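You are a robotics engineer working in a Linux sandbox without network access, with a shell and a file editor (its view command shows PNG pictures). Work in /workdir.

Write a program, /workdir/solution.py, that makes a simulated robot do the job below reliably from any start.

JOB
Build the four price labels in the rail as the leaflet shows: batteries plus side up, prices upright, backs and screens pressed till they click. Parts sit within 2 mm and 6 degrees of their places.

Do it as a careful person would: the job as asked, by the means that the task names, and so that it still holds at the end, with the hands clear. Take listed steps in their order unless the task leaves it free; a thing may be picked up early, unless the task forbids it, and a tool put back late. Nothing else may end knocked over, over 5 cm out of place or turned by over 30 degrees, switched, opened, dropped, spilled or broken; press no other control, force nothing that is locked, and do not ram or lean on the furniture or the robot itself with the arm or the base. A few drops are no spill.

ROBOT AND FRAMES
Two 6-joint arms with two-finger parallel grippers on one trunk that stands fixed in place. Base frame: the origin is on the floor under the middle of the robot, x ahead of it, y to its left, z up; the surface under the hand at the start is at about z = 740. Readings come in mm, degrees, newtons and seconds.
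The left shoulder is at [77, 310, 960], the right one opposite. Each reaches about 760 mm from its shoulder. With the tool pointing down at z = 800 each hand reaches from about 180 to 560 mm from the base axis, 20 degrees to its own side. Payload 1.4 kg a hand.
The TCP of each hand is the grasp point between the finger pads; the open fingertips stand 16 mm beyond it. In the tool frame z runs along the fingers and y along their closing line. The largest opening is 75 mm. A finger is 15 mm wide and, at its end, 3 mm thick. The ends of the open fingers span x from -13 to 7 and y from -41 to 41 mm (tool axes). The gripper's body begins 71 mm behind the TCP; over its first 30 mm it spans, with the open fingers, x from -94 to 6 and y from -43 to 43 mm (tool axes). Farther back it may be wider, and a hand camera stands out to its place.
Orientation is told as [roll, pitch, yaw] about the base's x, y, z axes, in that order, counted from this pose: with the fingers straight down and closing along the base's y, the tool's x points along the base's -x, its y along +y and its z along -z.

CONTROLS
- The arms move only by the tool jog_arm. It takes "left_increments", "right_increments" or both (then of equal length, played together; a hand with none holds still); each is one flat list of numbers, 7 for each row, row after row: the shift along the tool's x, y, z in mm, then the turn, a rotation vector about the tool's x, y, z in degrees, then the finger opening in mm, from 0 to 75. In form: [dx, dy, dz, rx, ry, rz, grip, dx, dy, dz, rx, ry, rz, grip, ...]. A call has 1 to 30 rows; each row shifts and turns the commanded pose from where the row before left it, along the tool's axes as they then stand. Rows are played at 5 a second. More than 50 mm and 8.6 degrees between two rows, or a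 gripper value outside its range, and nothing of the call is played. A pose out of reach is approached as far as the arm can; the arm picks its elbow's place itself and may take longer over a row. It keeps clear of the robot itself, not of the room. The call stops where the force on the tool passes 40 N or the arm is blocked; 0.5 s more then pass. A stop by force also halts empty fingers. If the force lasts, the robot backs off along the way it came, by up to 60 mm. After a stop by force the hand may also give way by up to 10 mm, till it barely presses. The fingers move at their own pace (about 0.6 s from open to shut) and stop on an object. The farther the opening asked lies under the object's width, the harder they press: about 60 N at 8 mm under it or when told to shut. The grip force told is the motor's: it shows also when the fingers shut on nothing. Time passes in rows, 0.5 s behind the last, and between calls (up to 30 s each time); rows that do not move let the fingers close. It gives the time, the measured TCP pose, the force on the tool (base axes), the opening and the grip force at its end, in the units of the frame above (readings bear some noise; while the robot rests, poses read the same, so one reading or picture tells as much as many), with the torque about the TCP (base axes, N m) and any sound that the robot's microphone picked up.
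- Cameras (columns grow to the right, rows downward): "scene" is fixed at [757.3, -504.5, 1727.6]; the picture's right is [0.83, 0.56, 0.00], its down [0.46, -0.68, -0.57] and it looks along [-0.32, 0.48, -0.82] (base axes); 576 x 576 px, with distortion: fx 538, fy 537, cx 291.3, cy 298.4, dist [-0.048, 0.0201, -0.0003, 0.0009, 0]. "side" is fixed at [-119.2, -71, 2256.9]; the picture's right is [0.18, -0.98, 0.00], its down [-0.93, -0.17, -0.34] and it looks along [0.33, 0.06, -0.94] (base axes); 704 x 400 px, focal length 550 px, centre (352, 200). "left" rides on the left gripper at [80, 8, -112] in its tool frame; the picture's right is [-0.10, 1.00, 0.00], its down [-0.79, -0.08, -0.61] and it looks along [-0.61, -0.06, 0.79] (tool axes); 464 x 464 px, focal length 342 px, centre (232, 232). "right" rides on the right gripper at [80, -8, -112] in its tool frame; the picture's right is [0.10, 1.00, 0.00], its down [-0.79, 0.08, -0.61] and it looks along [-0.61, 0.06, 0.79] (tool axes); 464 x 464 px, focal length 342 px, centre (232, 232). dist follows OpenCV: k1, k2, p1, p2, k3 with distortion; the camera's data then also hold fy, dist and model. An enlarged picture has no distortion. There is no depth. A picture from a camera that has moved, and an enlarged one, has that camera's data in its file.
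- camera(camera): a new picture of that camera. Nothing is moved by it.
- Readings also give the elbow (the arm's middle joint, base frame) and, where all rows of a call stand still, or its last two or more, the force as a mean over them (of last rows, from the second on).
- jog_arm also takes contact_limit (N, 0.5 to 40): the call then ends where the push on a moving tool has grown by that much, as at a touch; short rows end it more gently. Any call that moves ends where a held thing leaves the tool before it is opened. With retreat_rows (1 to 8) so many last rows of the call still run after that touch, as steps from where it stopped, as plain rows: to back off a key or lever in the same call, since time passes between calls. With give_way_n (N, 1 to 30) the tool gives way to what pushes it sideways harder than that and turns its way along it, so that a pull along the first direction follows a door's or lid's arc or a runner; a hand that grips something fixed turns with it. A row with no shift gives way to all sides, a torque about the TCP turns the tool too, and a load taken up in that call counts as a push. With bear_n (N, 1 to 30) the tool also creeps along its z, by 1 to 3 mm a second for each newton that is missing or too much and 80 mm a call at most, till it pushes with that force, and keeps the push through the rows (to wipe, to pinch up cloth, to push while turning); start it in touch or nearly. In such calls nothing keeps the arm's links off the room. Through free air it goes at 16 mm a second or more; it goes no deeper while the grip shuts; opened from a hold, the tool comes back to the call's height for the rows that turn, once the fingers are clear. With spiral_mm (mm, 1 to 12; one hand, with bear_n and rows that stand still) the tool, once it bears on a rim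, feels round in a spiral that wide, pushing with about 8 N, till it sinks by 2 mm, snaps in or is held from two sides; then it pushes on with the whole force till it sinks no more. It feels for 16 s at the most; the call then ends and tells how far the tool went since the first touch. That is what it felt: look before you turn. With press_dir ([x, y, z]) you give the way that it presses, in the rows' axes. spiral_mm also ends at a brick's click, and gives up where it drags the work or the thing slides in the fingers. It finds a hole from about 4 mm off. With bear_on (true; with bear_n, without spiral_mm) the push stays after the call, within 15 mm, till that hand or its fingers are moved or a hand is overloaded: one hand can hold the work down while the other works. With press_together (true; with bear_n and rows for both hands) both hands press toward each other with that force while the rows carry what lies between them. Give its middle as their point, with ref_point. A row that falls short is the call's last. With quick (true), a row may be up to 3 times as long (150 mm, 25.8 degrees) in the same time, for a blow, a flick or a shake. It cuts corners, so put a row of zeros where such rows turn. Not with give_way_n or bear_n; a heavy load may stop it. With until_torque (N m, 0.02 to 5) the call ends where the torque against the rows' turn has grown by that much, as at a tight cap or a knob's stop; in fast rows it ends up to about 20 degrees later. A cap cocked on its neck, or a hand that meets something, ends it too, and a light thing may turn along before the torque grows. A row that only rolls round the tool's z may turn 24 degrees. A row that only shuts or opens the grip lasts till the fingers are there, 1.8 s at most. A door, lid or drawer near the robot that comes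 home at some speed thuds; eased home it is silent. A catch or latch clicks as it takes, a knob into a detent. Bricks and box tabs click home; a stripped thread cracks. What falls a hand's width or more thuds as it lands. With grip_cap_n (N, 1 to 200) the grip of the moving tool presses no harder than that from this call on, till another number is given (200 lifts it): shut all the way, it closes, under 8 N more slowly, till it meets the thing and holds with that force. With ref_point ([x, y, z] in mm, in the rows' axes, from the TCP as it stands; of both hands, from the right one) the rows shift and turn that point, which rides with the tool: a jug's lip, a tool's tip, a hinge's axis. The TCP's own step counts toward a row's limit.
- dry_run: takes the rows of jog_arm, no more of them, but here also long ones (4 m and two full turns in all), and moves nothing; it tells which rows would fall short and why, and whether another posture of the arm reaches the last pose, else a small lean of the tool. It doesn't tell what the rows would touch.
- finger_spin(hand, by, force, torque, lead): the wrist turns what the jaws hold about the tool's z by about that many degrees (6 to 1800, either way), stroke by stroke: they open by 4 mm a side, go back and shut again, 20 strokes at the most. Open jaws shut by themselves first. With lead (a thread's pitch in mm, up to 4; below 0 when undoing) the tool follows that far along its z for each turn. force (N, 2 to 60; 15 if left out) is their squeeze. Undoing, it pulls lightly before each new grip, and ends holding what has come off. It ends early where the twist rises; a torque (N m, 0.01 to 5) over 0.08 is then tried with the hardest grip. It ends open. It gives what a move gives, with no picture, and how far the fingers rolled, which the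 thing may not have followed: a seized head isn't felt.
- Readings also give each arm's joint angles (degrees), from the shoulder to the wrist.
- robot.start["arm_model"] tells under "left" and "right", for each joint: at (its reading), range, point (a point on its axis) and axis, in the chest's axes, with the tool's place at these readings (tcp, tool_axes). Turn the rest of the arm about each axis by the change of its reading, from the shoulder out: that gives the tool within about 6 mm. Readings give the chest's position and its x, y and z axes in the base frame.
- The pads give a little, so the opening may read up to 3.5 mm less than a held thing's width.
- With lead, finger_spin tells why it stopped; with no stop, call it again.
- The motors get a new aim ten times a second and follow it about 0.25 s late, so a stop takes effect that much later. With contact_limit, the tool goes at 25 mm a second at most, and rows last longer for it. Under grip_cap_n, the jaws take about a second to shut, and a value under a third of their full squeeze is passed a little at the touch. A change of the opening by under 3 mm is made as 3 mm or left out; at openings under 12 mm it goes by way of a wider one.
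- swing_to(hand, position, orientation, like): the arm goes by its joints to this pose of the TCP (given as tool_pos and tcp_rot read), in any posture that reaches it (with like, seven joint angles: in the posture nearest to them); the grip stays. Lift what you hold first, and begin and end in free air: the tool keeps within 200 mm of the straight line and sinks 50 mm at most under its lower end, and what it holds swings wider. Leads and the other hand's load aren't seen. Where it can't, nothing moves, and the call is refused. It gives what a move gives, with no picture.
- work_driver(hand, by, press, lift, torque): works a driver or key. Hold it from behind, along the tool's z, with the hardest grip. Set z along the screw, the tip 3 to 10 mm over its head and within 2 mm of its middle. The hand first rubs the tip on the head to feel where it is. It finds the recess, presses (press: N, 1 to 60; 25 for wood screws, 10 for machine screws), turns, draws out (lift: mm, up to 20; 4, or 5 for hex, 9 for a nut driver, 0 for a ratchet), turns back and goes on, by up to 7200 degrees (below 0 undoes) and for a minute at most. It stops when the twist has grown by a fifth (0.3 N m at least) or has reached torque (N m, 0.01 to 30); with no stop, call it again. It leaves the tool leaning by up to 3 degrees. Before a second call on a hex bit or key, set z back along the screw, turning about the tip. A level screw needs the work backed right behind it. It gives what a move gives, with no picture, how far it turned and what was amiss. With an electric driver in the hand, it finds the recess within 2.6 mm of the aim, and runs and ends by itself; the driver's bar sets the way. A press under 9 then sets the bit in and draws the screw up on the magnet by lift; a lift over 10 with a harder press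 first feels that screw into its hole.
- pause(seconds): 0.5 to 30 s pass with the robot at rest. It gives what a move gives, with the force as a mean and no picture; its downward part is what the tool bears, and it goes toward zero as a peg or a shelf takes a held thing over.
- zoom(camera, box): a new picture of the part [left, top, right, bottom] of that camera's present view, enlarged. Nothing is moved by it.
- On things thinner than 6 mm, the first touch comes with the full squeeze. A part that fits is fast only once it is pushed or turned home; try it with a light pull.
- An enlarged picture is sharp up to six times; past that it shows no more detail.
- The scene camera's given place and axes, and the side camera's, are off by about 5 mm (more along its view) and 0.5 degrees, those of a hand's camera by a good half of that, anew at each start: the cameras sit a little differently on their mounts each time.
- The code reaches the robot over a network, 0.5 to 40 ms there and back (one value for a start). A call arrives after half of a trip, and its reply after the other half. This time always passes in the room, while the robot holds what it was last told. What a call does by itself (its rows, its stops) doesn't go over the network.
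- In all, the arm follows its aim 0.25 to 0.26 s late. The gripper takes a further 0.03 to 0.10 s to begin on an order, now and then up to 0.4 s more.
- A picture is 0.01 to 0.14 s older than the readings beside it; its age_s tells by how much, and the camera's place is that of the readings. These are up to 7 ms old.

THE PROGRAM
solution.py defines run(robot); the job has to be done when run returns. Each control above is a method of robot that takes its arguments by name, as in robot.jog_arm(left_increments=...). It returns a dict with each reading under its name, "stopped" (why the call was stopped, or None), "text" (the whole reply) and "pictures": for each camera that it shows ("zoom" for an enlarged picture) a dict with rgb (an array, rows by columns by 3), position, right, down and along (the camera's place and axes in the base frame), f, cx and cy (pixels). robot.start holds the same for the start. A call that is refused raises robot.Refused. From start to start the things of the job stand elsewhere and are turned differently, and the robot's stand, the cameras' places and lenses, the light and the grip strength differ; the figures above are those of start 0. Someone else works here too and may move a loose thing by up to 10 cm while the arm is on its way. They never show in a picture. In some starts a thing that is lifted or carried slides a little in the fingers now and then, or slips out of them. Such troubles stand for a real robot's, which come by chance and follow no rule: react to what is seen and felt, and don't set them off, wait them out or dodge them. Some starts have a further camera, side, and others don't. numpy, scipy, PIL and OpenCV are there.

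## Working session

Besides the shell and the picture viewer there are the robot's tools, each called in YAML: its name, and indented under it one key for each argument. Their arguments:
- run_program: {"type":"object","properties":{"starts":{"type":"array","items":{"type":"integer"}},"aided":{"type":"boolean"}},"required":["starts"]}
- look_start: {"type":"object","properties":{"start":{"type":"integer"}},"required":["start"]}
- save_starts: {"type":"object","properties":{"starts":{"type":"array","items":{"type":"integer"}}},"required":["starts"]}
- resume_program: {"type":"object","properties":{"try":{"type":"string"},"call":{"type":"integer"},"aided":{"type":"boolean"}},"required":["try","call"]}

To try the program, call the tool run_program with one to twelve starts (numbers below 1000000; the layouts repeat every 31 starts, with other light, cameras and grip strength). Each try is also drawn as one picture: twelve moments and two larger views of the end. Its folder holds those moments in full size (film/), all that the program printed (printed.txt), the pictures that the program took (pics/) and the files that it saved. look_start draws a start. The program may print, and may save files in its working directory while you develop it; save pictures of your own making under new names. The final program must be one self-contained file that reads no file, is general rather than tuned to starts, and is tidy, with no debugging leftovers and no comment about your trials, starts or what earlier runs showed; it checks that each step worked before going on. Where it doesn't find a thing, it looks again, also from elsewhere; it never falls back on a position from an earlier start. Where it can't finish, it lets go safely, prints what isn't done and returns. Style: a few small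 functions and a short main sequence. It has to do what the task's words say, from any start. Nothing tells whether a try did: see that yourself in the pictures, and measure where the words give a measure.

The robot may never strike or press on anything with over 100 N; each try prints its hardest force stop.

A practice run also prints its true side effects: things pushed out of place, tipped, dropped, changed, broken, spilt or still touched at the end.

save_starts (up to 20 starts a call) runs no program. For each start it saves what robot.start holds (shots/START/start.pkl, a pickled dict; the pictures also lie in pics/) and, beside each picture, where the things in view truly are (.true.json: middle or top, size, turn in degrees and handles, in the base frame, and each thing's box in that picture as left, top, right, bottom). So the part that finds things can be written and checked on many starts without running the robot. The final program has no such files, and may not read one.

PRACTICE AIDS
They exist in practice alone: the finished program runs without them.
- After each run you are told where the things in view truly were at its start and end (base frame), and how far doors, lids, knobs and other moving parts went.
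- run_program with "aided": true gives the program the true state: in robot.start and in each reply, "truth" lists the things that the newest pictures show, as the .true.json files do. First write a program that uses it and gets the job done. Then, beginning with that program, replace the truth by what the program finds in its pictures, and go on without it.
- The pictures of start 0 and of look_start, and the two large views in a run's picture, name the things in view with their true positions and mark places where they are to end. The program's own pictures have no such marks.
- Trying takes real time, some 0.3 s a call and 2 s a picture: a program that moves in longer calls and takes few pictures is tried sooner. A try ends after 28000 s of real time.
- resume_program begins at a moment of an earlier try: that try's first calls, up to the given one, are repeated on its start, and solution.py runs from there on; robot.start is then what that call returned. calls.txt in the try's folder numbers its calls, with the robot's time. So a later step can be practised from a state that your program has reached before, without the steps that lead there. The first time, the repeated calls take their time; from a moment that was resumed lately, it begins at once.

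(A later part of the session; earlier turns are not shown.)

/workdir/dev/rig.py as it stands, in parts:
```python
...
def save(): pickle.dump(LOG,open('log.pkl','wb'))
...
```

```bash
cd /workdir; sed -n 860,1377p solution.py
```

```text
        self.things = [self.rail, self.board, self.leaflet] + self.parts  # all but the parts that are built in
        for battery, x in zip([part for part in self.parts if part.kind == "battery"], POSTS):
            battery.base, battery.place = self.board, shift(x, 0, POST_TOP)
        self.posts = {}  # each battery's own place on the board
        self.tried = []  # the grasps chosen so far; one that had to be repeated gives way to others
        self.brought = set()  # the parts that have been carried to the rail
        self.clicks = 0  # how many the parts taken up so far have to give

    @property
    def due(self):
        """How many clicks have yet to be heard."""
        return max(0, self.clicks - sum(arm.clicks for arm in self.arms))

    def latched(self, part):
        """Whether the part in work has been heard to click; a battery gives no click."""
        return part.kind != "battery" and not self.due

    def seat(self, part):
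        return self.rail.pose @ shift(LABELS[part.colour][1], 0, SEAT[part.kind])

    def accept(self, part):
        """From now on the part counts as a piece of the rail."""
        self.rail.shape = self.rail.shape.joined(part.shape, inv(self.rail.pose) @ self.seat(part))
        self.things.remove(part)

    def on_board(self):
        return [thing for thing in self.things if thing.base is self.board]

    def room(self, points, but=None):
        """How far these points stay from the things on the table; the leaflet is known only roughly."""
        return np.min([np.full(len(points), 500)]
                      + [thing.shape.distance(apply(inv(thing.pose), points)) - 10 * (thing is self.leaflet)
                         for thing in self.things if thing.pose is not None and thing is not but], 0)

    def vacant(self, view, place):
        """Whether no known thing lies at this place or just in front of it."""
        spot = flat(place)[:3, 3] + (0, 0, 5)
        return self.room(spot + grid(range(0, 40, 5)) * unit(view.camera[:3, 3] - spot)).min() > 4

    def in_view(self, arm, tool, part, place):
        """Whether the camera of a hand that hovers over this pose has a clear line to a part's place."""
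        line = np.linspace((shift(z=HOVER) @ tool @ arm.mount)[:3, 3], place[:3, 3] + (0, 0, 15), 12)
        return min(ROBOT[arm.hand].distance(line).min(), self.room(line, part).min()) > 0

    # ---- moving about

    def travel(self, arm, goal, part=None):
        """Take the hand to a pose over the top of things, with the other arm out of its way."""
        for other in self.arms:
            if other is not arm:
                self.park(other)
        if at_home(arm):  # the robot resets a waiting arm's aim when the other one feels its way
            arm.swing(home(arm))
        self.route(arm, goal, part)

    def park(self, arm):
        if not at_home(arm):
            self.route(arm, home(arm))

    def route(self, arm, goal, part=None):
        def swept(tool):
            load = apply(tool @ arm.held, part.shape.corners) if part else np.empty((0, 3))
            return np.r_[hull(arm.hand, tool, arm.opening), load]

        here = arm.tool_at(arm.goal)
        start, end = (shift(z=max(0, TABLE + 58 - swept(T)[:, 2].min())) @ T for T in (here, goal))
        least = min(15, *(self.room(swept(T), part).min() - 3 for T in (start, end)))
        middle = shift(330, (start[1, 3] + end[1, 3]) / 2, TABLE + 130) @ DOWN
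        for stops in ([start, end], [start, middle, end]):
            across = [joints for a, b in zip(stops, stops[1:]) for joints in arm.line(a, b, 35)]
            poses = [arm.tool_at(joints) for joints in across]
            if all(arm.leeway(T) > -4 and self.room(swept(T), part).min() > least for T in poses):
                break
        up = arm.line(here, start, 20) if start[2, 3] > here[2, 3] + 2 else []
        down = arm.line(end, goal, 20) if end[2, 3] > goal[2, 3] + 2 else []
        arm.play(arm.lead(up + across + down + [arm.joints_for(goal)] * 2))

    def hover(self, arm, tool, part=None):
        self.travel(arm, shift(z=RISE) @ tool, part)
        self.settle(arm, tool, 3.5)

    def settle(self, arm, tool, within):
        if arm.leeway(tool) < -8:
            raise Mishap(f"the {arm.hand} arm can't reach so far")
        for _ in range(4):
            arm.approach(tool)
            if np.linalg.norm((arm.pose - tool)[:3, 3]) < within:
                return

    # ---- finding things

    def scan(self, camera):
        """Look for the things whose place is not known, first in the whole picture and then closely."""
        wide = camera.look([self.leaflet])
        if self.leaflet.pose is None:
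            place, match = sweep(wide, self.leaflet.shape, 700, (-120, -90, -60))
            self.leaflet.put(place if match > 0.5 else None)
        hints = sorted(patches(wide), key=lambda hint: hint[0] == "white")
        if self.rail.pose is None:
            hints.insert(0, (None, sweep(wide, self.rail.shape, 390, (-120, -90, -60, 60, 90, 120))[0], 380, 60))
        for paint, guess, length, width in hints:
            wanted = [thing for thing in self.things
                      if thing.base is None and thing.pose is None and could_be(thing, paint, length, width)]
            if wanted and self.vacant(wide, guess):
                close = camera.look(self.things, wide.window(apply(guess, box(length + 50, width + 50, 0, 22))))
                for thing in wanted:
                    place = recognise(close, thing, guess, camera.doubt)
                    if place is not None and self.vacant(wide, place):
                        thing.put(flat(place))
                        break

    def find(self, wanted, outlooks=OUTLOOKS):
        """Look until these things are found: from the fixed cameras, then with a hand here and there."""
        for spot, arm in [(None, None)] + list(product(outlooks, self.arms)):
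            if all(thing.pose is not None for thing in wanted):
                return
            if arm:
                self.travel(arm, outlook(arm, *spot))
            for camera in self.cameras + [arm] * bool(arm):
                if any(thing.pose is None for thing in wanted):
                    self.scan(camera)

    def prepare(self):
        """Measure the hands' cameras, find everything and give each label the battery that lies nearest to it."""
        for arm in self.arms:
            arm.swing(home(arm))
            arm.calibrate()
        self.find([thing for thing in self.things if thing.kind != "battery"])
        if self.rail.pose is None or self.board.pose is None:
            raise Mishap("the rail or the battery board is not found")
        posts = sorted((battery.pose for battery in self.on_board()), key=lambda T: (inv(self.rail.pose) @ T)[0, 3])
        for battery, post in zip(self.on_board(), posts):
            battery.put(post, self.board)
            self.posts[battery] = battery.place

    # ---- looking closely

    def sight(self, arm, view, thing, reach):
        """Measure a thing on the table near its known place, and level the arm's readings by it."""
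        shape, (before, after) = thing.shape, DOUBTS[thing.kind]
        for battery in self.on_board() * (thing is self.board):
            shape = shape.joined(battery.shape, battery.place)
        place, match = follow(view, shape, thing.pose, reach, before)
        if match < 0.42 or thing in self.parts and (match < 0.5 or apart(place, thing.pose) > reach + 8):
            raise Mishap(f"the {thing} is not where it was expected", thing)
        near = shift((inv(place) @ arm.pose)[0, 3] * (thing not in self.parts))
        correction = arm.level(place @ near, flat(thing.pose @ near), after)
        view.camera = correction @ view.camera
        thing.put(correction @ place)

    def take_bearings(self, arm):
        """Level an arm's readings for the first time, from well above the part that is handiest to it."""
        own = list(product([arm], (0, 180), TILTS))
        ways = [(cost, part, part.pose @ grasp(part.kind, side, tilt))
                for part in self.parts if part.pose is not None and part.base is None
                for (_, side, tilt), (cost, _) in self.grasps(part, part.pose, among=own).items()]
        if ways:
            _, part, tool = min(ways, key=lambda way: way[0])
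            self.hover(arm, shift(z=45) @ tool)
            self.sight(arm, arm.look(self.things, WINDOW), part, 35)

    def locate(self, arm, part, reach):
        """Measure where a part lies, together with what it lies on, and make sure that it is the right way up."""
        view = arm.look([thing for thing in self.things if thing not in self.on_board() + [self.board]], WINDOW)
        self.sight(arm, view, part.base or part, reach)
        if part.base:
            doubt = (4, 4, 0.3, 0.1, 0.1, 0.01) if part.base is self.board else (4, 4, 2, 4, 4, 4)
            place = measure(view, part, part.pose, 10, yaws(0), doubt)
            if place is None:
                raise Mishap(f"the {part} is not where it was expected", part)
            part.put(place, part.base)
        elif not resembles(view, part, part.pose):
            raise Mishap(f"the {part} does not look as it should", part)
        if part.kind == "screen" and lettering(view, part.pose)[1] < 0:
            part.put(part.pose @ turn("z", 180), part.base)
            raise Mishap(f"the {part} lies the other way round")

    def sight_held(self, arm, view, part):
        """Measure how the part sits in the fingers, unless it looks just as it did before."""
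        guess, eye = arm.pose @ arm.held, view.camera[:3, 3]
        pitches, doubt = [turn("y", a) for a in range(-12, 13, 3)], (4, 1, 3, 0.6, 4, 0.6)
        if part.face is not None and np.vdot(part.face, face(view, part, guess)) > 0.92:
            return
        if part.printed:
            place, likeness = best(trace(view, part, guess @ shift(z=z), 12, pitches, doubt) for z in (0, -3))
            seen = likeness > LIKENESS
        elif part.kind == "battery":  # too small to show its distance, or its lean at all closely
            place, match = fit(view, part.shape, guess, 10, pitches, (4, 1, 0.01, 1, 4, 0.01), 0.8)
            place = pose(guess[:3, :3], eye + unit(place[:3, 3] - eye) * np.linalg.norm(guess[:3, 3] - eye))
            seen = match > 0.4
        else:
            place, match = refine(view, part.shape, guess, doubt, CLOSE)
            if match < 0.75:
                others = [fit(view, part.shape, guess @ shift(z=z), 10, pitches, doubt, 0.8) for z in (-3, 0, 3)]
                place, match = best([(place, match + 0.1)] + others)
            seen = match > 0.4
        if not seen:
            raise Mishap(f"the {part} is not seen in the fingers")
        arm.held = inv(arm.pose) @ place
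        if not part.printed:
            part.face = face(view, part, place)

    def close_in(self, arm, part, grip):
        """Hover over a part and locate it, once more if it turns out to lie well off to one side."""
        for _ in range(2):
            self.hover(arm, shift(z=HOVER) @ part.pose @ grip)
            self.locate(arm, part, 30)
            if apart(arm.pose, part.pose @ grip) < 15:
                return

    def inspect(self, arm, part):
        """Note where the part lies if it is seen in or near its seat; gives its distance from the seat."""
        part.put(self.seat(part), self.rail)
        view = arm.look(self.things, WINDOW)
        self.sight(arm, view, self.rail, 14)
        place = measure(view, part, part.pose, 0, yaws(0), (1, 1, 0.5, 0.3, 0.3, 0.5))
        if place is None:
            place = measure(view, part, part.pose @ shift(z=3), 36, yaws(180, 4), (4, 4, 3, 6, 6, 4))
        if place is None:
            part.put(None)
            return np.inf
        part.put(place, self.rail)
        return apart(place, self.seat(part))

    # ---- planning

    def grasps(self, part, place, turns=(0,), among=None):
        """The grasps that work on a part at this pose, as {(arm, side, tilt): (cost, turn of the part)}."""
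        found, slack = {}, 8 * (place[2, 3] > TABLE + 5)  # on the rail and the board the fingertips go in close
        for key, turned in product(among or product(self.arms, (0, 180), TILTS), turns):
            arm, side, tilt = key
            tool = place @ turn("z", turned) @ grasp(part.kind, side, tilt)
            spare = min(arm.leeway(tool), arm.leeway(shift(z=HOVER + RISE) @ tool))
            if spare > 0 and self.in_view(arm, tool, part, place):
                hand = hull(arm.hand, tool, WIDTH[part.kind] + 18)
                room = (self.room(hand, part) + np.clip(place[2, 3] + 16 - hand[:, 2], 0, slack)).min()
                cost = (tilt / 15) ** 2 + max(0, 3 - spare / 5) + max(0, 8 - room) / 2
                cost += 2 * self.tried.count((part, key))
                if room > 2 and cost < found.get(key, (np.inf,))[0]:
                    found[key] = cost, turned
        return found

    def free_spots(self, part):
        """Poses on the table with room all round for the part, those in easy reach first."""
        places = grid(range(250, 500, 20), range(-360, 361, 20), [TABLE + 3])
        spare = self.room(places, part) - np.abs(part.shape.corners[:, 0]).max() - 22
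        cost = np.hypot(places[:, 0] - 330, 0.7 * places[:, 1]) - 3 * spare.clip(0, 20)
        chosen = []
        for k in np.argsort(cost):
            if spare[k] > 0 and all(np.linalg.norm(places[k] - other) > 45 for other in chosen):
                chosen.append(places[k])
        return [shift(x, y, TABLE) @ turn("z", yaw) for x, y, _ in chosen[:14] for yaw in range(0, 360, 30)]

    def plan(self, part):
        """How to take the part next: (arm, the tool's pose in the part's frame, where to put it down or None)."""
        alike = ALIKE[part.kind]
        picks, puts = self.grasps(part, part.pose, alike), self.grasps(part, self.seat(part))
        ways = [(picks[key][0] + 2 * puts[key][0], key, None) for key in picks if key in puts]
        if picks and min((way[0] for way in ways), default=np.inf) > 12:
            firsts, seconds = (sorted(keys, key=keys.get)[:5] for keys in (picks, puts))
            for spot in self.free_spots(part):
                downs = self.grasps(part, spot, among=firsts)
                ups = downs and self.grasps(part, spot, alike[::3] if len(alike) > 2 else alike, seconds)
                rest = min((ups[key][0] + 2 * puts[key][0] for key in ups), default=50)
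                ways += [(12 + picks[key][0] + downs[key][0] + rest, key, spot) for key in downs]
        if not ways:
            return None, None, None
        cost, (arm, side, tilt), spot = min(ways, key=lambda way: way[0])
        part.put(part.pose @ turn("z", picks[arm, side, tilt][1]), part.base)
        self.tried.append((part, (arm, side, tilt)))
        return arm, grasp(part.kind, side, tilt), spot

    def touches(self, arm, part):
        """The tool's poses with the shut fingertips on top of a part, as (lean, pose), the handiest first."""
        outward, found = turn("z", heading(part.pose[:3, 3] - SHOULDERS[arm.hand])), []
        end = max(0, part.shape.corners[:, 0].max() - 22)  # nearer to an edge, the part would tip over
        for x, lean in product({-end, 0, end}, product(range(-40, 41, 10), range(-30, 31, 15), range(-90, 91, 45))):
            tilt, roll, spin = lean
            tool = outward @ turn("y", -tilt) @ turn("x", roll) @ DOWN @ turn("z", spin) @ shift(-1, 0, -15)
            tool = shift(*apply(part.pose, np.array([x, 0, TOP[part.kind] + 2]))) @ tool
            spare = min(arm.leeway(tool), arm.leeway(shift(z=HOVER + RISE) @ tool))
            if spare > -4 and self.in_view(arm, tool, part, part.pose):
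                hand = hull(arm.hand, tool, 0)
                body = hand[np.linalg.norm(hand - tool[:3, 3], axis=1) > 65]
                room = min(self.room(hand, part).min(), body[:, 2].min() - TABLE - 20)
                cost = (tilt / 15) ** 2 + (roll / 15) ** 2 + abs(spin) / 45 + abs(x) / 8 + max(0, 5 - spare / 4)
                found.append((cost + 2 * max(0, 9 - room) + 2 * self.tried.count((part, lean)), lean, tool))
        return [item[1:] for item in sorted(found, key=lambda item: item[0])]

    def plan_drag(self, part):
        """How to slide a part to where it is easier to take: (arm, the tool's pose in its frame, the shift)."""
        arm = min(self.arms, key=lambda arm: np.linalg.norm(part.pose[:3, 3] - SHOULDERS[arm.hand]))
        way = np.array([350, np.clip(part.pose[1, 3], -300, 300), TABLE]) - part.pose[:3, 3]
        if not self.touches(arm, part):  # it may lie a little nearer than it seems from afar
            part.put(shift(*12 * unit(way)) @ part.pose, part.base)
        pulls = [turn("z", a)[:3, 0] * length for length in (140, 100, 70, 40) for a in range(0, 360, 10)]
        outline = apply(part.pose, part.shape.points[::5])
        least = min(15, self.room(outline, part).min() - 1)
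        pulls = [pull for pull in sorted(pulls, key=lambda pull: np.linalg.norm(way - pull))[:70]
                 if all(self.room(outline + share * pull, part).min() > least for share in np.linspace(0.1, 1.2, 8))]
        for pull, (lean, tool) in product(pulls, self.touches(arm, part)[:3]):
            if all(arm.leeway(T) > 0 and self.room(hull(arm.hand, T, 0), part).min() > 4
                   for T in (shift(*share * pull) @ tool for share in (0.25, 0.5, 0.75, 1))):
                self.tried.append((part, lean))
                return arm, inv(part.pose) @ tool, pull
        raise Mishap(f"the {part} is out of reach", part)

    # ---- handling

    def slide(self, arm, tool, pull):
        """Set the shut fingertips down at this pose and draw them along with what lies under them."""
        arm.gap = 0
        self.settle(arm, shift(z=8) @ tool, 3)
        arm.push([(shift(z=4) @ tool, 0), (tool, 0), (tool, 3), (tool, 6), (tool, 8)])
        arm.move(shift(*pull) @ tool, min(8, np.linalg.norm(pull) / 4), force=8)
        arm.move(shift(z=30) @ shift(*pull) @ tool)

    def drag(self, part):
        arm, touch, pull = self.plan_drag(part)
        arm.gap = 60
        self.close_in(arm, part, touch)
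        self.slide(arm, part.pose @ touch, pull)
        (part.base or part).put(None)  # what it lies on comes along

    def straddle(self, arm, part, grip):
        """Bring the open fingers down round a part; a battery is so small that it is looked at again from there."""
        small = part.kind == "battery"
        for _ in range(5):
            self.settle(arm, part.pose @ grip, 1.4 if small else 2.5)
            if small:
                self.locate(arm, part, 6)
            miss = (inv(part.pose) @ arm.pose - grip)[:3, 3]
            if (np.abs(miss) < ((2, 3, 1.8) if small else (5, 4, 2.5))).all():
                return
        raise Mishap(f"the fingers can't be lined up with the {part}")

    def pick(self, arm, part, grip):
        arm.gap = WIDTH[part.kind] + 18
        if part.base is self.board:  # a post leaves room for the fingertips under the battery
            grip = shift(z=-2) @ grip
        self.close_in(arm, part, grip)
        self.straddle(arm, part, grip)
        arm.grip(0)
        if not arm.holds(WIDTH[part.kind]):
            raise Mishap(f"the fingers missed the {part}", part)
        held = inv(arm.pose) @ part.pose
        arm.held = shift(y=-held[1, 3]) @ pose(inv(grip)[:3, :3], held[:3, 3])
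        if part.kind != "screen" or part.base is None:  # a screen's edges are hard to tell from the rail's
            part.face = None
        part.put(None)
        self.sight_held(arm, arm.look(self.things, WINDOW), part)

    def align(self, arm, part):
        """Hold the part just over its seat, going by sight."""
        self.hover(arm, shift(z=RIM[part.kind] + 15) @ self.seat(part) @ inv(arm.held), part)
        for attempt in range(8):
            view = arm.look(self.things, WINDOW)
            self.sight_held(arm, view, part)
            view.blockers.append((part.shape, arm.pose @ arm.held, 1))
            self.sight(arm, view, self.rail, 4 if attempt else 30)
            goal = self.seat(part) @ shift(z=RIM[part.kind] + 4)
            miss = untwist(inv(goal) @ arm.pose @ arm.held)
            if (np.abs(miss) < (1.2, 1.2, 2.5, 1.5, 1.5, 1)).all() or self.latched(part):
                return
            self.settle(arm, goal @ inv(arm.held), 1.5)
        raise Mishap(f"the {part} can't be lined up with its seat")

    def lower(self, arm, place, height):
        """Lower the held part from this height until it bears lightly on what is under it."""
        tool = place @ inv(arm.held)
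        arm.push([(shift(z=z) @ tool, 0) for z in np.arange(height, -1, -2)] + [(tool, 2), (tool, 3)])
        return tool

    def let_go(self, arm, part):
        if not arm.fault:
            arm.relax()
        for _ in range(3):
            arm.grip(WIDTH[part.kind] + 18)
            if arm.opening > WIDTH[part.kind] + 8:
                break
        arm.held = None
        arm.move(shift(z=30) @ arm.pose)
        if arm.adrift:
            arm.swing(shift(z=10) @ arm.pose)

    def put_down(self, arm, part, spot):
        self.travel(arm, shift(z=14) @ spot @ inv(arm.held), part)
        self.lower(arm, spot @ shift(z=-2), 12)
        part.put(spot)
        self.let_go(arm, part)

    def insert(self, arm, part):
        """Set the part into its seat, and press a back or screen till it clicks."""
        try:
            tool = self.lower(arm, self.seat(part), RIM[part.kind] + 2)
            if part.kind != "battery":
                arm.push([(tool, 7), (tool, 10), (tool, 10)])
                if self.due and arm.pose[2, 3] - tool[2, 3] > 2.5:
                    arm.feel(20)
                else:
                    arm.press(tool, 22, self.due)
        finally:  # it may be fast in the rail, so it is never carried off from here
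            part.put(self.seat(part), self.rail)
            self.let_go(arm, part)

    def press_home(self, arm, part, grip):
        """Press with the shut fingers on a back or screen that lies in its seat; tell if it has clicked."""
        if self.inspect(arm, part) > 2:
            return False
        tool = self.seat(part) @ shift(z=TOP[part.kind] - TIPS[part.kind]) @ grip
        arm.gap = 0
        self.settle(arm, shift(z=10) @ tool, 4)
        arm.push([(shift(z=z) @ tool, 0) for z in range(8, -1, -2)] + [(tool, 5), (tool, 10)])
        arm.press(tool, 34, self.due)
        arm.move(shift(z=25) @ tool)
        return not self.due

    def rub_home(self, arm, part, grip):
        """Rub a battery toward the middle of its clips, so that it lies flat; tell if it is then seen there."""
        off = self.inspect(arm, part)
        for _ in range(3):
            if off > 10:
                return False
            way = (self.seat(part) - part.pose)[:3, 3] * (1, 1, 0) + 1e-6
            tool = shift(*-way) @ self.seat(part) @ shift(z=TOP["battery"]) @ grip
            self.slide(arm, tool, way + 10 * unit(way))  # the wrist gives by about that much
            arm.grip(WIDTH[part.kind] + 18)
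            off = self.inspect(arm, part)
            if off < 0.9:
                break
        return off < 1.5 and not self.due

    def review(self, part):
        """Look at a part's seat from above and press the part if it lies there; tell if it is home."""
        puts = self.grasps(part, self.seat(part))
        if not puts:
            raise Mishap(f"the seat of the {part} is out of reach")
        arm, side, tilt = min(puts, key=lambda key: puts[key][0] + key[2] / 10)
        grip, arm.gap = grasp(part.kind, side, tilt), WIDTH[part.kind] + 18
        self.hover(arm, shift(z=HOVER + 10) @ self.seat(part) @ grip)
        return (self.rub_home if part.kind == "battery" else self.press_home)(arm, part, grip)

    def advance(self, part):
        """Take the part one move nearer to its seat, or into it; tell if it is home."""
        self.find([part.base or part], OUTLOOKS[:1])
        self.find([self.rail])
        if self.rail.pose is None:
            raise Mishap("the rail is not found")
        for arm in self.arms:
            if not arm.sightings:
                self.take_bearings(arm)
        if part in self.brought and (part.pose is None or part.base is self.rail) and self.review(part):
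            return True
        self.find([part.base or part])
        if part.pose is None and part in self.posts:  # it may have stayed on its post, or fallen back onto it
            part.base, part.place = self.board, self.posts[part]
        if part.pose is None:
            raise Mishap(f"the {part} is not found")
        arm, grip, spot = self.plan(part)
        if arm is None:
            return self.drag(part)
        self.pick(arm, part, grip)
        if spot is not None:
            return self.put_down(arm, part, spot)
        self.brought.add(part)
        self.align(arm, part)
        self.insert(arm, part)
        return self.latched(part)

    def recover(self, part, lost):
        """After a mishap get the hands empty and up in the clear, and forget the places of what was lost."""
        for _, arm in product(range(3), self.arms):
            try:
                if arm.held is not None and arm.holds(WIDTH[part.kind]) and not self.latched(part):
                    if arm.adrift:
                        arm.swing(shift(z=20) @ arm.pose)
                    spot = max(self.free_spots(part), key=lambda spot: arm.leeway(spot @ inv(arm.held)))
                    self.put_down(arm, part, spot)
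                elif arm.adrift or arm.gap == 0:
                    self.let_go(arm, part)
            except Mishap as mishap:
                print(f"While recovering: {mishap}.")
        for thing in lost:
            thing.put(None)

    def install(self, part):
        """Build the part in; tell if that has worked."""
        self.clicks = max(self.clicks, sum(arm.clicks for arm in self.arms)) + (part.kind != "battery")
        mishaps = []
        for _ in range(16):
            try:
                if self.advance(part):
                    self.accept(part)
                    return True
            except Mishap as mishap:
                print(f"Mishap: {mishap}.")
                self.recover(part, mishap.lost)
                mishaps.append(str(mishap))
                if mishaps.count(str(mishap)) > (1 if "not found" in str(mishap) else 4):
                    break
        return False


def run(robot):
    bench = Bench(robot)
    try:
        bench.prepare()
        all(bench.install(part) for part in bench.parts)
    except Mishap as mishap:
        print(f"Stopping: {mishap}.")
    left = [str(part) for part in bench.parts if part in bench.things]
    if left:
        print("Not built in:", ", ".join(left))
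    for arm in bench.arms:
        try:
            bench.park(arm)
        except Mishap as mishap:
            print(f"While parking: {mishap}.")
```

```bash
cd /workdir; ls runs/085_start245/pics | grep png | tr '\n' ' '; python3 - <<'E'
from PIL import Image, ImageDraw
import glob,os
names=[n for n in sorted(glob.glob('runs/085_start245/pics/*.png')) if 120<=int(os.path.basename(n)[:3])<=200]
print(names)
W=400
im=Image.new('RGB',(W*4,W*((len(names)+3)//4)))
for i,n in enumerate(names):
    p=Image.open(n).convert('RGB').resize((W,W))
    ImageDraw.Draw(p).text((5,5),os.path.basename(n),fill=(255,0,255))
    im.paste(p,(W*(i%4),W*(i//4)))
im.save('tmp/m245.png')
E
```

```text
000_left.png 000_right.png 000_scene.png 000_side.png 003_zoom.png 005_zoom.png 008_zoom.png 011_zoom.png 014_zoom.png 016_zoom.png 017_scene.png 018_zoom.png 020_zoom.png 021_zoom.png 022_zoom.png 023_zoom.png 024_zoom.png 025_zoom.png 026_zoom.png 027_zoom.png 028_zoom.png 033_zoom.png 040_zoom.png 047_zoom.png 050_zoom.png 054_zoom.png 057_zoom.png 068_zoom.png 072_zoom.png 076_zoom.png 078_zoom.png 091_zoom.png 095_zoom.png 099_zoom.png 101_zoom.png 112_zoom.png 116_zoom.png 119_zoom.png 124_zoom.png 139_zoom.png 152_zoom.png 154_zoom.png 157_zoom.png 160_zoom.png 166_zoom.png 172_zoom.png 177_zoom.png 181_zoom.png 186_zoom.png 192_zoom.png 210_zoom.png 214_zoom.png 216_zoom.png 221_zoom.png 225_zoom.png 233_zoom.png 240_zoom.png 244_zoom.png 247_zoom.png 249_zoom.png 253_zoom.png 255_zoom.png 262_zoom.png 269_zoom.png 274_zoom.png 279_zoom.png 282_zoom.png 284_zoom.png 287_zoom.png 291_zoom.png 299_zoom.png 305_zoom.png 311_zoom.png 314_zoom.png 316_zoom.png 319_zoom.png 321_zoom.png 329_zoom.png 335_zoom.png 338_zoom.png 342_zoom.png 352_zoom.png 356_zoom.png 360_zoom.png 362_zoom.png 376_zoom.png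 379_zoom.png 389_zoom.png 395_zoom.png 398_zoom.png 400_zoom.png 412_zoom.png 415_zoom.png 425_zoom.png 428_zoom.png 431_zoom.png 436_zoom.png 447_zoom.png 450_zoom.png 455_zoom.png 460_zoom.png ['runs/085_start245/pics/124_zoom.png', 'runs/085_start245/pics/139_zoom.png', 'runs/085_start245/pics/152_zoom.png', 'runs/085_start245/pics/154_zoom.png', 'runs/085_start245/pics/157_zoom.png', 'runs/085_start245/pics/160_zoom.png', 'runs/085_start245/pics/166_zoom.png', 'runs/085_start245/pics/172_zoom.png', 'runs/085_start245/pics/177_zoom.png', 'runs/085_start245/pics/181_zoom.png', 'runs/085_start245/pics/186_zoom.png', 'runs/085_start245/pics/192_zoom.png']
```

View /workdir/tmp/m245.png

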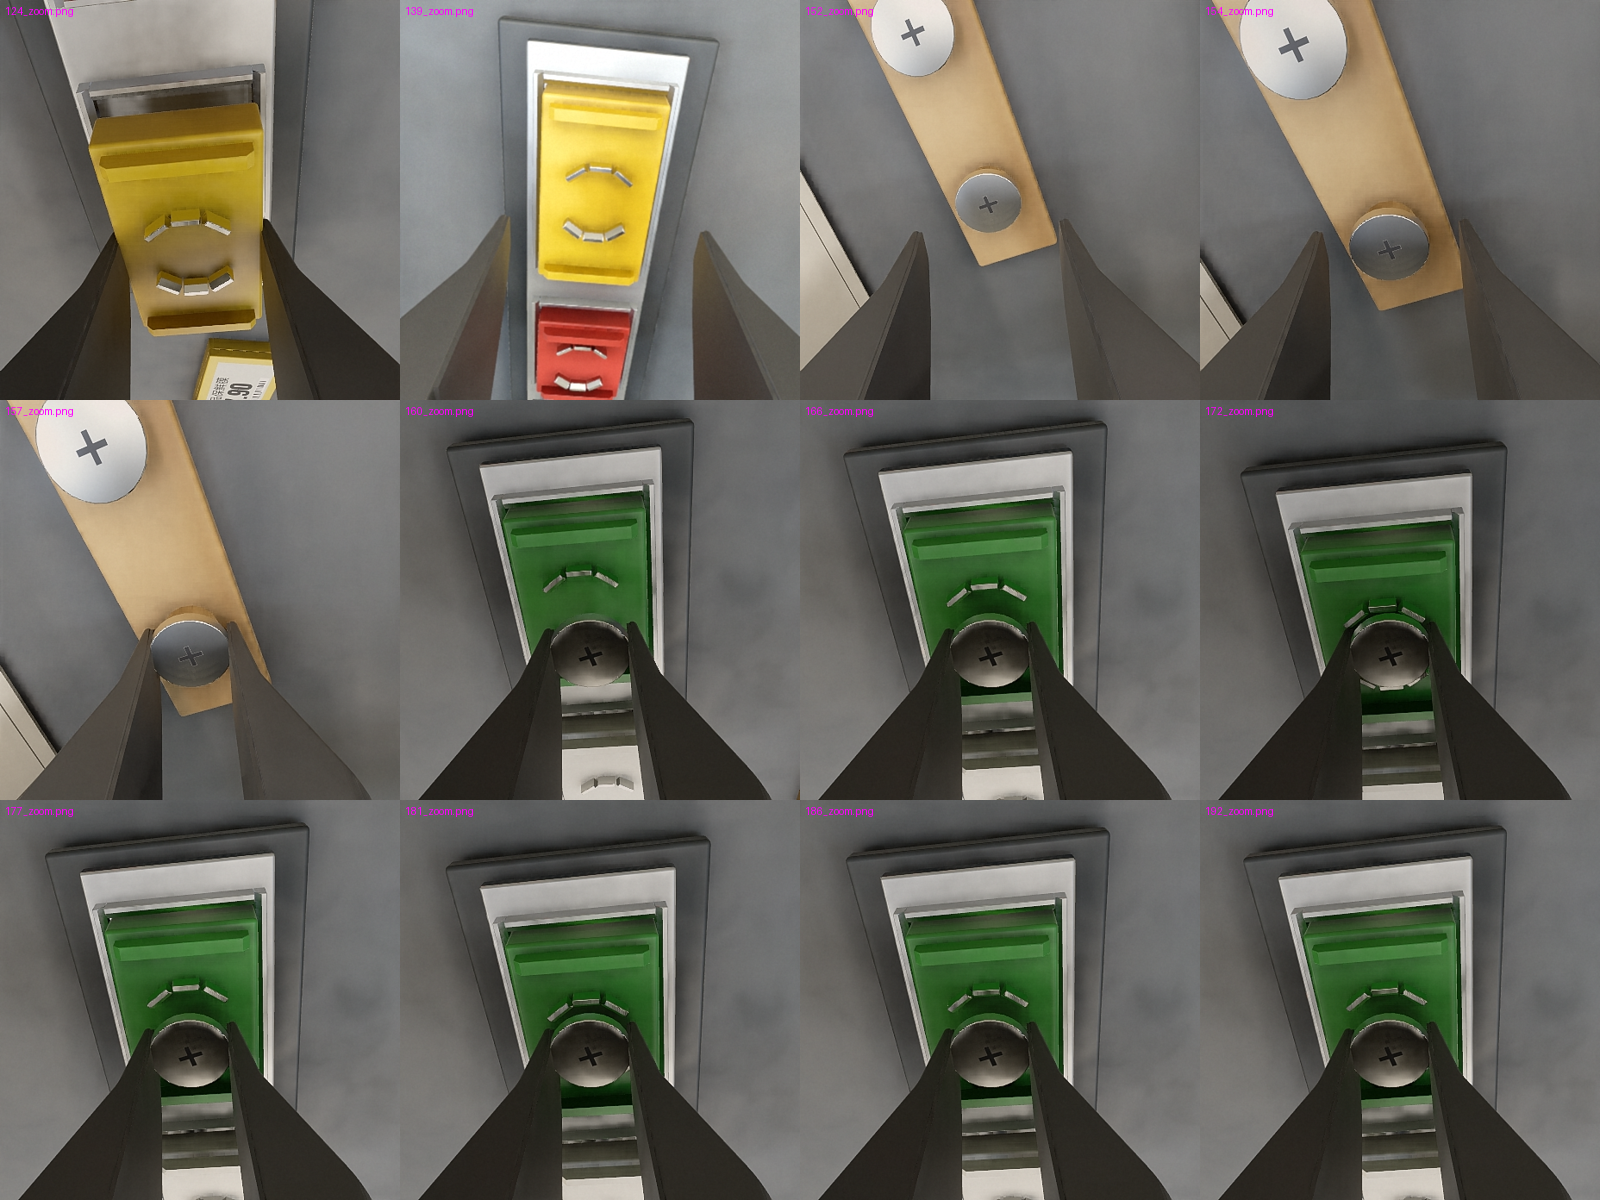

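```bash
cd /workdir; cat dev/solution_dev.py | head -150; cat tmp/show.sh; cat build.sh
```

```text
import sys; sys.path.insert(0,'/workdir/dev')
import harness
def run(robot):
    harness.whole(robot)
show () 
{ 
    awk -v a=$2 -v b=$3 '{n=substr($1,2)+0; if(n>=a&&n<=b) print}' runs/$1/log.txt | grep -v "reply \['stops so far" | cut -c1-${4:-200}
}
#!/bin/bash
# joins the sections into dev/main.py
cd /workdir; cat src/*.py > dev/main.py
```

```bash
cd /workdir; cat dev/harness.py
```

```text
"""development wrapper: logging and truth"""
import sys,time,pickle,traceback,builtins
import numpy as np
import main as M
from main import *
np.set_printoptions(precision=1,suppress=True,linewidth=200)
LOG=[];ALL={};ROBOT=None;TRUTH={};T0=time.time();OUT=None;NOTES=[]
class Spy:
    def __init__(s,r): s.r=r;s.start=r.start;s.Refused=r.Refused;s.t=0;s.n=0;s.pics=0;s.truth=[];s.take(r.start)
    def take(s,r):
        s.t=r.get('time',s.t)
        if r.get('truth'):
            s.truth=r['truth']
            for t in s.truth:
                if 'coin' not in t['name']: TRUTH[t['name']]=t
    def __getattr__(s,k):
        f=getattr(s.r,k)
        def g(**kw):
            s.n+=1;r=f(**kw);s.take(r);s.pics+=k in('camera','zoom')
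            if k not in('camera','zoom'):
                extra=[l for l in r['text'].split('\n') if l and ('out of reach' in l or not l.startswith(('time','left','right','chest','head pan','stopped in','stops so')))];extra=[l for l in extra if 'stops so far' not in l]
                if extra or r['stopped']: say('  reply',(r['stopped'] or '')[:130],extra)
            return r
        return g
def say(*a): OUT.write(' '.join(('[%d %.0f] '%(ROBOT.n,ROBOT.t)+' '.join(map(str,a))).split())+'\n');OUT.flush()
def note(*a): say('!!',*a);NOTES.append('%d:'%ROBOT.n+' '.join(map(str,a)).replace("Mishap: ","").replace("label's ","").replace('the ','')[:70])
def wrap(obj,name,after=None,before=None):
    f=getattr(obj,name)
    def g(*a,**k):
        if before: before(*a,**k)
        r=f(*a,**k)
        if after: after(r,*a,**k)
        return r
    setattr(obj,name,g)
def truth_pose(t): return shift(t['centre'][0],t['centre'][1],t['foot_top_z'][0])@turn('z',t['yaw'])
def name_of(p): return {'rail':'label rail','battery':'coin battery','board':'battery board'}.get(p.kind,f'{p.colour} label {p.kind}' if p.colour else p.kind)
def true_miss(p):
    D=[t for t in ROBOT.truth if t['name']==name_of(p)];r=TRUTH.get('label rail')
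    if not D or not r: return None
    seat=truth_pose(r)@shift(LABELS[p.colour][1],0,SEAT[p.kind])
    t=min(D,key=lambda t:np.linalg.norm(t['centre']-seat[:3,3]))
    return np.r_[apply(inv(seat),truth_pose(t)[:3,3]),(t['yaw']-r['yaw']+180)%360-180,t['tilt']]
def true_place(p):
    D=[t for t in ROBOT.truth if t['name']==name_of(p)] if p.kind=='battery' else [TRUTH.get(name_of(p))]
    return [(t['centre'],t['yaw'],t['tilt']) for t in D if t]
def sighted(t):
    E=LOG[-3:];e=E[-1];top=max(x['match'] for x in E)
    return '%.2f'%e['match']+('<%.2f'%top if top>e['match']+0.02 else ''),untwist(inv(e['guess'])@e['place'])
def xy(T): return None if T is None else np.r_[T[:3,3],heading(T[:2,0])]
def start(robot,snap=True):
    global ROBOT,OUT
    ROBOT=Spy(robot);OUT=open('log.txt','w');M.print=note
    def fitted(r,view,shape,guess,*a,**k):
        LOG.append(dict(n=ROBOT.n,view=view,cam=view.camera.copy(),blockers=list(view.blockers),shape=shape,guess=guess,args=a,kw=k,place=r[0],match=r[1],truth=ROBOT.truth))
    wrap(M,'fit',fitted);wrap(M,'refit',fitted);wrap(M,'follow',fitted)
    wrap(Arm,'calibrate',lambda r,a:say('calib',untwist(a.mount)))
    wrap(Arm,'approach',lambda r,a,tool,**k:(say('  am',untwist(inv(tool)@a.pose),'sag %.1f'%np.abs(a.sag).max()),np.abs(a.sag).max()>3 and NOTES.append('%d:SAG'%ROBOT.n)))
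    wrap(Arm,'push',lambda r,a,st:say('  push',st[-1][1],'off',untwist(inv(st[-1][0])@a.pose),'F',a.reply[a.hand+'_contact_force']))
    wrap(Arm,'feel',lambda r,a,f:say('  felt',a.clicks,'F',a.reply[a.hand+'_contact_force']))
    wrap(Arm,'grip',lambda r,a,g:g==0 and say('  grip',a.opening))
    wrap(M,'recognise',lambda r,v,t,g,d:r is not None and say('  found',t,'%.2f'%max(e['match'] for e in LOG if e['n']==ROBOT.n),xy(r),'true',true_place(t)))
    wrap(Bench,'scan',before=lambda b,c:say('scan',c.name,[str(t) for t in b.things if t.pose is None and t.kind!='battery'][:4]))
    wrap(Bench,'sight',lambda r,b,a,v,t,*x:say('  sight',t,*sighted(t),'err',a.error))
    wrap(M,'plus_sign',lambda r,*a:say('  plus %.2f'%r))
    wrap(Bench,'slide',before=lambda b,a,t,p:(say('  slide',p),11.5<np.linalg.norm(p)<30 and NOTES.append('%d:nudge'%ROBOT.n)))
    wrap(Bench,'locate',lambda r,b,a,t,*x:t.base and say('  on base',t,'%.2f'%LOG[-1]['match'],untwist(inv(LOG[-1]['guess'])@LOG[-1]['place'])))
    wrap(Bench,'sight_held',lambda r,b,a,v,p:say('  held',ALL.get(ROBOT.n,'same'),untwist(a.held@DOWN),'over seat',untwist(inv(b.seat(p))@a.pose@a.held),'true',true_miss(p)))
    wrap(Bench,'plan',lambda r,b,p:say('PLAN',p,xy(p.pose),'true',true_place(p),r[0] and (r[0].hand,'tilt %.0f'%np.degrees(np.arccos(-r[1][2,2])),xy(r[2]))))
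    wrap(Bench,'plan_drag',lambda r,b,p:(say('  drag',r[0].hand,r[1][:3,3],r[0].joints_for(p.pose@r[1]),r[2]),NOTES.append('%d:drag'%ROBOT.n)))
    wrap(M,'refine',lambda r,v,s,g,d,*a:d[:2]==(4,1) and ALL.update({ROBOT.n:max(ALL.get(ROBOT.n,0),round(float(r[1]),2))}))
    wrap(M,'trace',lambda r,v,p,g,*a:(say('  trace %.2f'%r[1],untwist(inv(g)@r[0])),ALL.update({ROBOT.n:'traced'})))
    wrap(Bench,'inspect',lambda r,b,a,p,*x:say('  inspect','%.1f'%r,'due',b.due,p.pose is not None and untwist(inv(b.seat(p))@p.pose),'true',true_miss(p)))
    wrap(Bench,'review',before=lambda b,p:(say('review',p),p.kind!='battery' and NOTES.append('%d:review %s'%(ROBOT.n,p.kind))))
    def accepted(r,b,p):
        m=true_miss(p)
        if m is not None and (np.abs(m[:2]).max()>2.6 or abs(m[2])>0.6 or m[4]>1 or p.kind=='screen' and abs(m[3])>5): note('WRONG',p,m)
    wrap(Bench,'accept',accepted)
    if snap: wrap(Bench,'advance',before=lambda b,p:snapshot(b))
    return ROBOT
def finish():
    for e in LOG: e['view'].soft=None
    pickle.dump(LOG,open('fits.pkl','wb'));print('; '.join(NOTES[:14]),'| %d pictures, %.0f s'%(ROBOT.pics,time.time()-T0))
def snapshot(b):
    rs=[(a.reply) for a in b.arms]
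    for a in b.arms+b.cameras: a.robot=None
    for a in b.arms: a.reply={k:v for k,v in a.reply.items() if k not in('pictures','truth')}
    pickle.dump(b,open('state_%d.pkl'%ROBOT.n,'wb'))
    for a in b.arms+b.cameras: a.robot=ROBOT
    for a,p in zip(b.arms,rs): a.reply=p
def restore(run,n):
    b=pickle.load(open('/workdir/runs/%s/state_%d.pkl'%(run,n),'rb'));ROBOT.n=n
    for a in b.arms+b.cameras: a.robot=ROBOT
    for t in b.parts: t.__dict__.setdefault('face',None)
    if not hasattr(b,'posts'): b.posts={t:t.place for t in b.on_board()}
    if not hasattr(b,'brought'): b.brought=set(b.parts)
    return b
def whole(robot):
    robot=start(robot)
    try: M.run(robot)
    except Exception: traceback.print_exc(file=OUT);NOTES.insert(0,'CRASH '+traceback.format_exc()[-200:])
    finish()
def resume(robot,run,n,count=1,prep=None):
    robot=start(robot,False)
    try:
        b=restore(run,n);todo=[p for p in b.parts if p in b.things][:count]
        b.clicks-=todo[0].kind!='battery'
        if prep: prep(b,todo[0])
        print([b.install(p) for p in todo])
    except Exception: traceback.print_exc(file=OUT);NOTES.insert(0,'CRASH '+traceback.format_exc()[-200:])
    finish()
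```

```bash
cd /workdir; cp dev/solution_dev.py solution.py
```

```text
(no output)
```

run_program:
  starts: [245,241]
  aided: true

```text
start 245: the program ran to its end; ended at 733 s after 385 calls; force stops 0; side effects: none; picture: runs/086_start245/film.png
truly, at the start (base frame, mm): label rail middle [406.0, 97.0, 751.0], turned -83.0 degrees; coin battery middle [530.0, 144.0, 759.0], turned -86.0 degrees; coin battery middle [535.0, 84.0, 759.0], turned -86.0 degrees; coin battery middle [540.0, 24.0, 759.0], turned -86.0 degrees; coin battery middle [544.0, -36.0, 759.0], turned -86.0 degrees; green label back middle [238.0, 345.0, 751.0], turned 13.0 degrees; green label screen middle [246.0, -261.0, 746.0], turned -157.0 degrees; white label back middle [428.0, 356.0, 751.0], turned -3.0 degrees; white label screen middle [229.0, -74.0, 746.0], turned 145.0 degrees; red label back middle [324.0, 361.0, 751.0], turned 139.0 degrees; red label screen middle [538.0, -278.0, 746.0], turned -5.0 degrees; yellow label back middle [542.0, 421.0, 751.0], turned 178.0 degrees; yellow label screen middle [451.0, -194.0, 746.0], turned 83.0 degrees; battery board middle [537.0, 54.0, 748.0], turned -86.0 degrees; leaflet middle [696.0, 118.0, 873.0], turned -92.0 degrees
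truly, at the end (base frame, mm): label rail middle [406.0, 97.0, 751.0], turned -83.0 degrees; coin battery middle [388.0, 246.0, 774.0], turned 106.0 degrees; coin battery middle [400.0, 142.0, 774.0], turned -38.0 degrees; coin battery middle [411.0, 46.0, 774.0], turned -98.0 degrees; coin battery middle [422.0, -46.0, 774.0], turned -23.0 degrees; green label back middle [388.0, 246.0, 767.0], turned 96.0 degrees; green label screen middle [388.0, 246.0, 777.0], turned -84.0 degrees; white label back middle [400.0, 143.0, 767.0], turned -84.0 degrees; white label screen middle [400.0, 143.0, 777.0], turned -84.0 degrees; red label back middle [412.0, 45.0, 767.0], turned 96.0 degrees; red label screen middle [412.0, 45.0, 777.0], turned -84.0 degrees; yellow label back middle [422.0, -46.0, 767.0], turned 96.0 degrees; yellow label screen middle [422.0, -46.0, 777.0], turned -84.0 degrees; end cap middle [393.0, -607.0, 754.0], turned 0.0 degrees; battery board middle [537.0, 54.0, 748.0], turned -86.0 degrees
39:green back is not where it was expected. | 98 pictures, 617 s

start 241: the program ran to its end; ended at 651 s after 335 calls; force stops 0; side effects: none; picture: runs/086_start241/film.png
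truly, at the start (base frame, mm): label rail middle [451.0, -102.0, 751.0], turned 98.0 degrees; coin battery middle [559.0, -17.0, 759.0], turned -87.0 degrees; coin battery middle [562.0, -77.0, 759.0], turned -87.0 degrees; coin battery middle [565.0, -137.0, 759.0], turned -87.0 degrees; coin battery middle [568.0, -197.0, 759.0], turned -87.0 degrees; green label back middle [534.0, 376.0, 751.0], turned -164.0 degrees; green label screen middle [258.0, -234.0, 746.0], turned 67.0 degrees; white label back middle [665.0, 223.0, 751.0], turned 15.0 degrees; white label screen middle [758.0, -382.0, 746.0], turned -2.0 degrees; red label back middle [374.0, 205.0, 751.0], turned -43.0 degrees; red label screen middle [440.0, -395.0, 746.0], turned -164.0 degrees; yellow label back middle [544.0, 194.0, 751.0], turned -158.0 degrees; yellow label screen middle [501.0, -528.0, 746.0], turned 29.0 degrees; battery board middle [563.0, -107.0, 748.0], turned -87.0 degrees
truly, at the end (base frame, mm): label rail middle [451.0, -102.0, 751.0], turned 98.0 degrees; coin battery middle [444.0, -50.0, 774.0], turned -8.0 degrees; coin battery middle [457.0, -147.0, 774.0], turned 9.0 degrees; coin battery middle [471.0, -251.0, 774.0], turned -114.0 degrees; green label back middle [471.0, -250.0, 767.0], turned -83.0 degrees; green label screen middle [471.0, -250.0, 777.0], turned 97.0 degrees; white label back middle [457.0, -147.0, 767.0], turned -82.0 degrees; white label screen middle [457.0, -147.0, 777.0], turned 97.0 degrees; red label back middle [444.0, -50.0, 767.0], turned -83.0 degrees; red label screen middle [444.0, -50.0, 777.0], turned 97.0 degrees; yellow label back middle [432.0, 41.0, 767.0], turned 97.0 degrees; yellow label screen middle [432.0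, 41.0, 777.0], turned 97.0 degrees; battery board middle [563.0, -107.0, 748.0], turned -87.0 degrees
257:drag; 263:right arm stopped in row 5 (right hand): arm was blocked; commanded po; 266:drag | 88 pictures, 573 s
```

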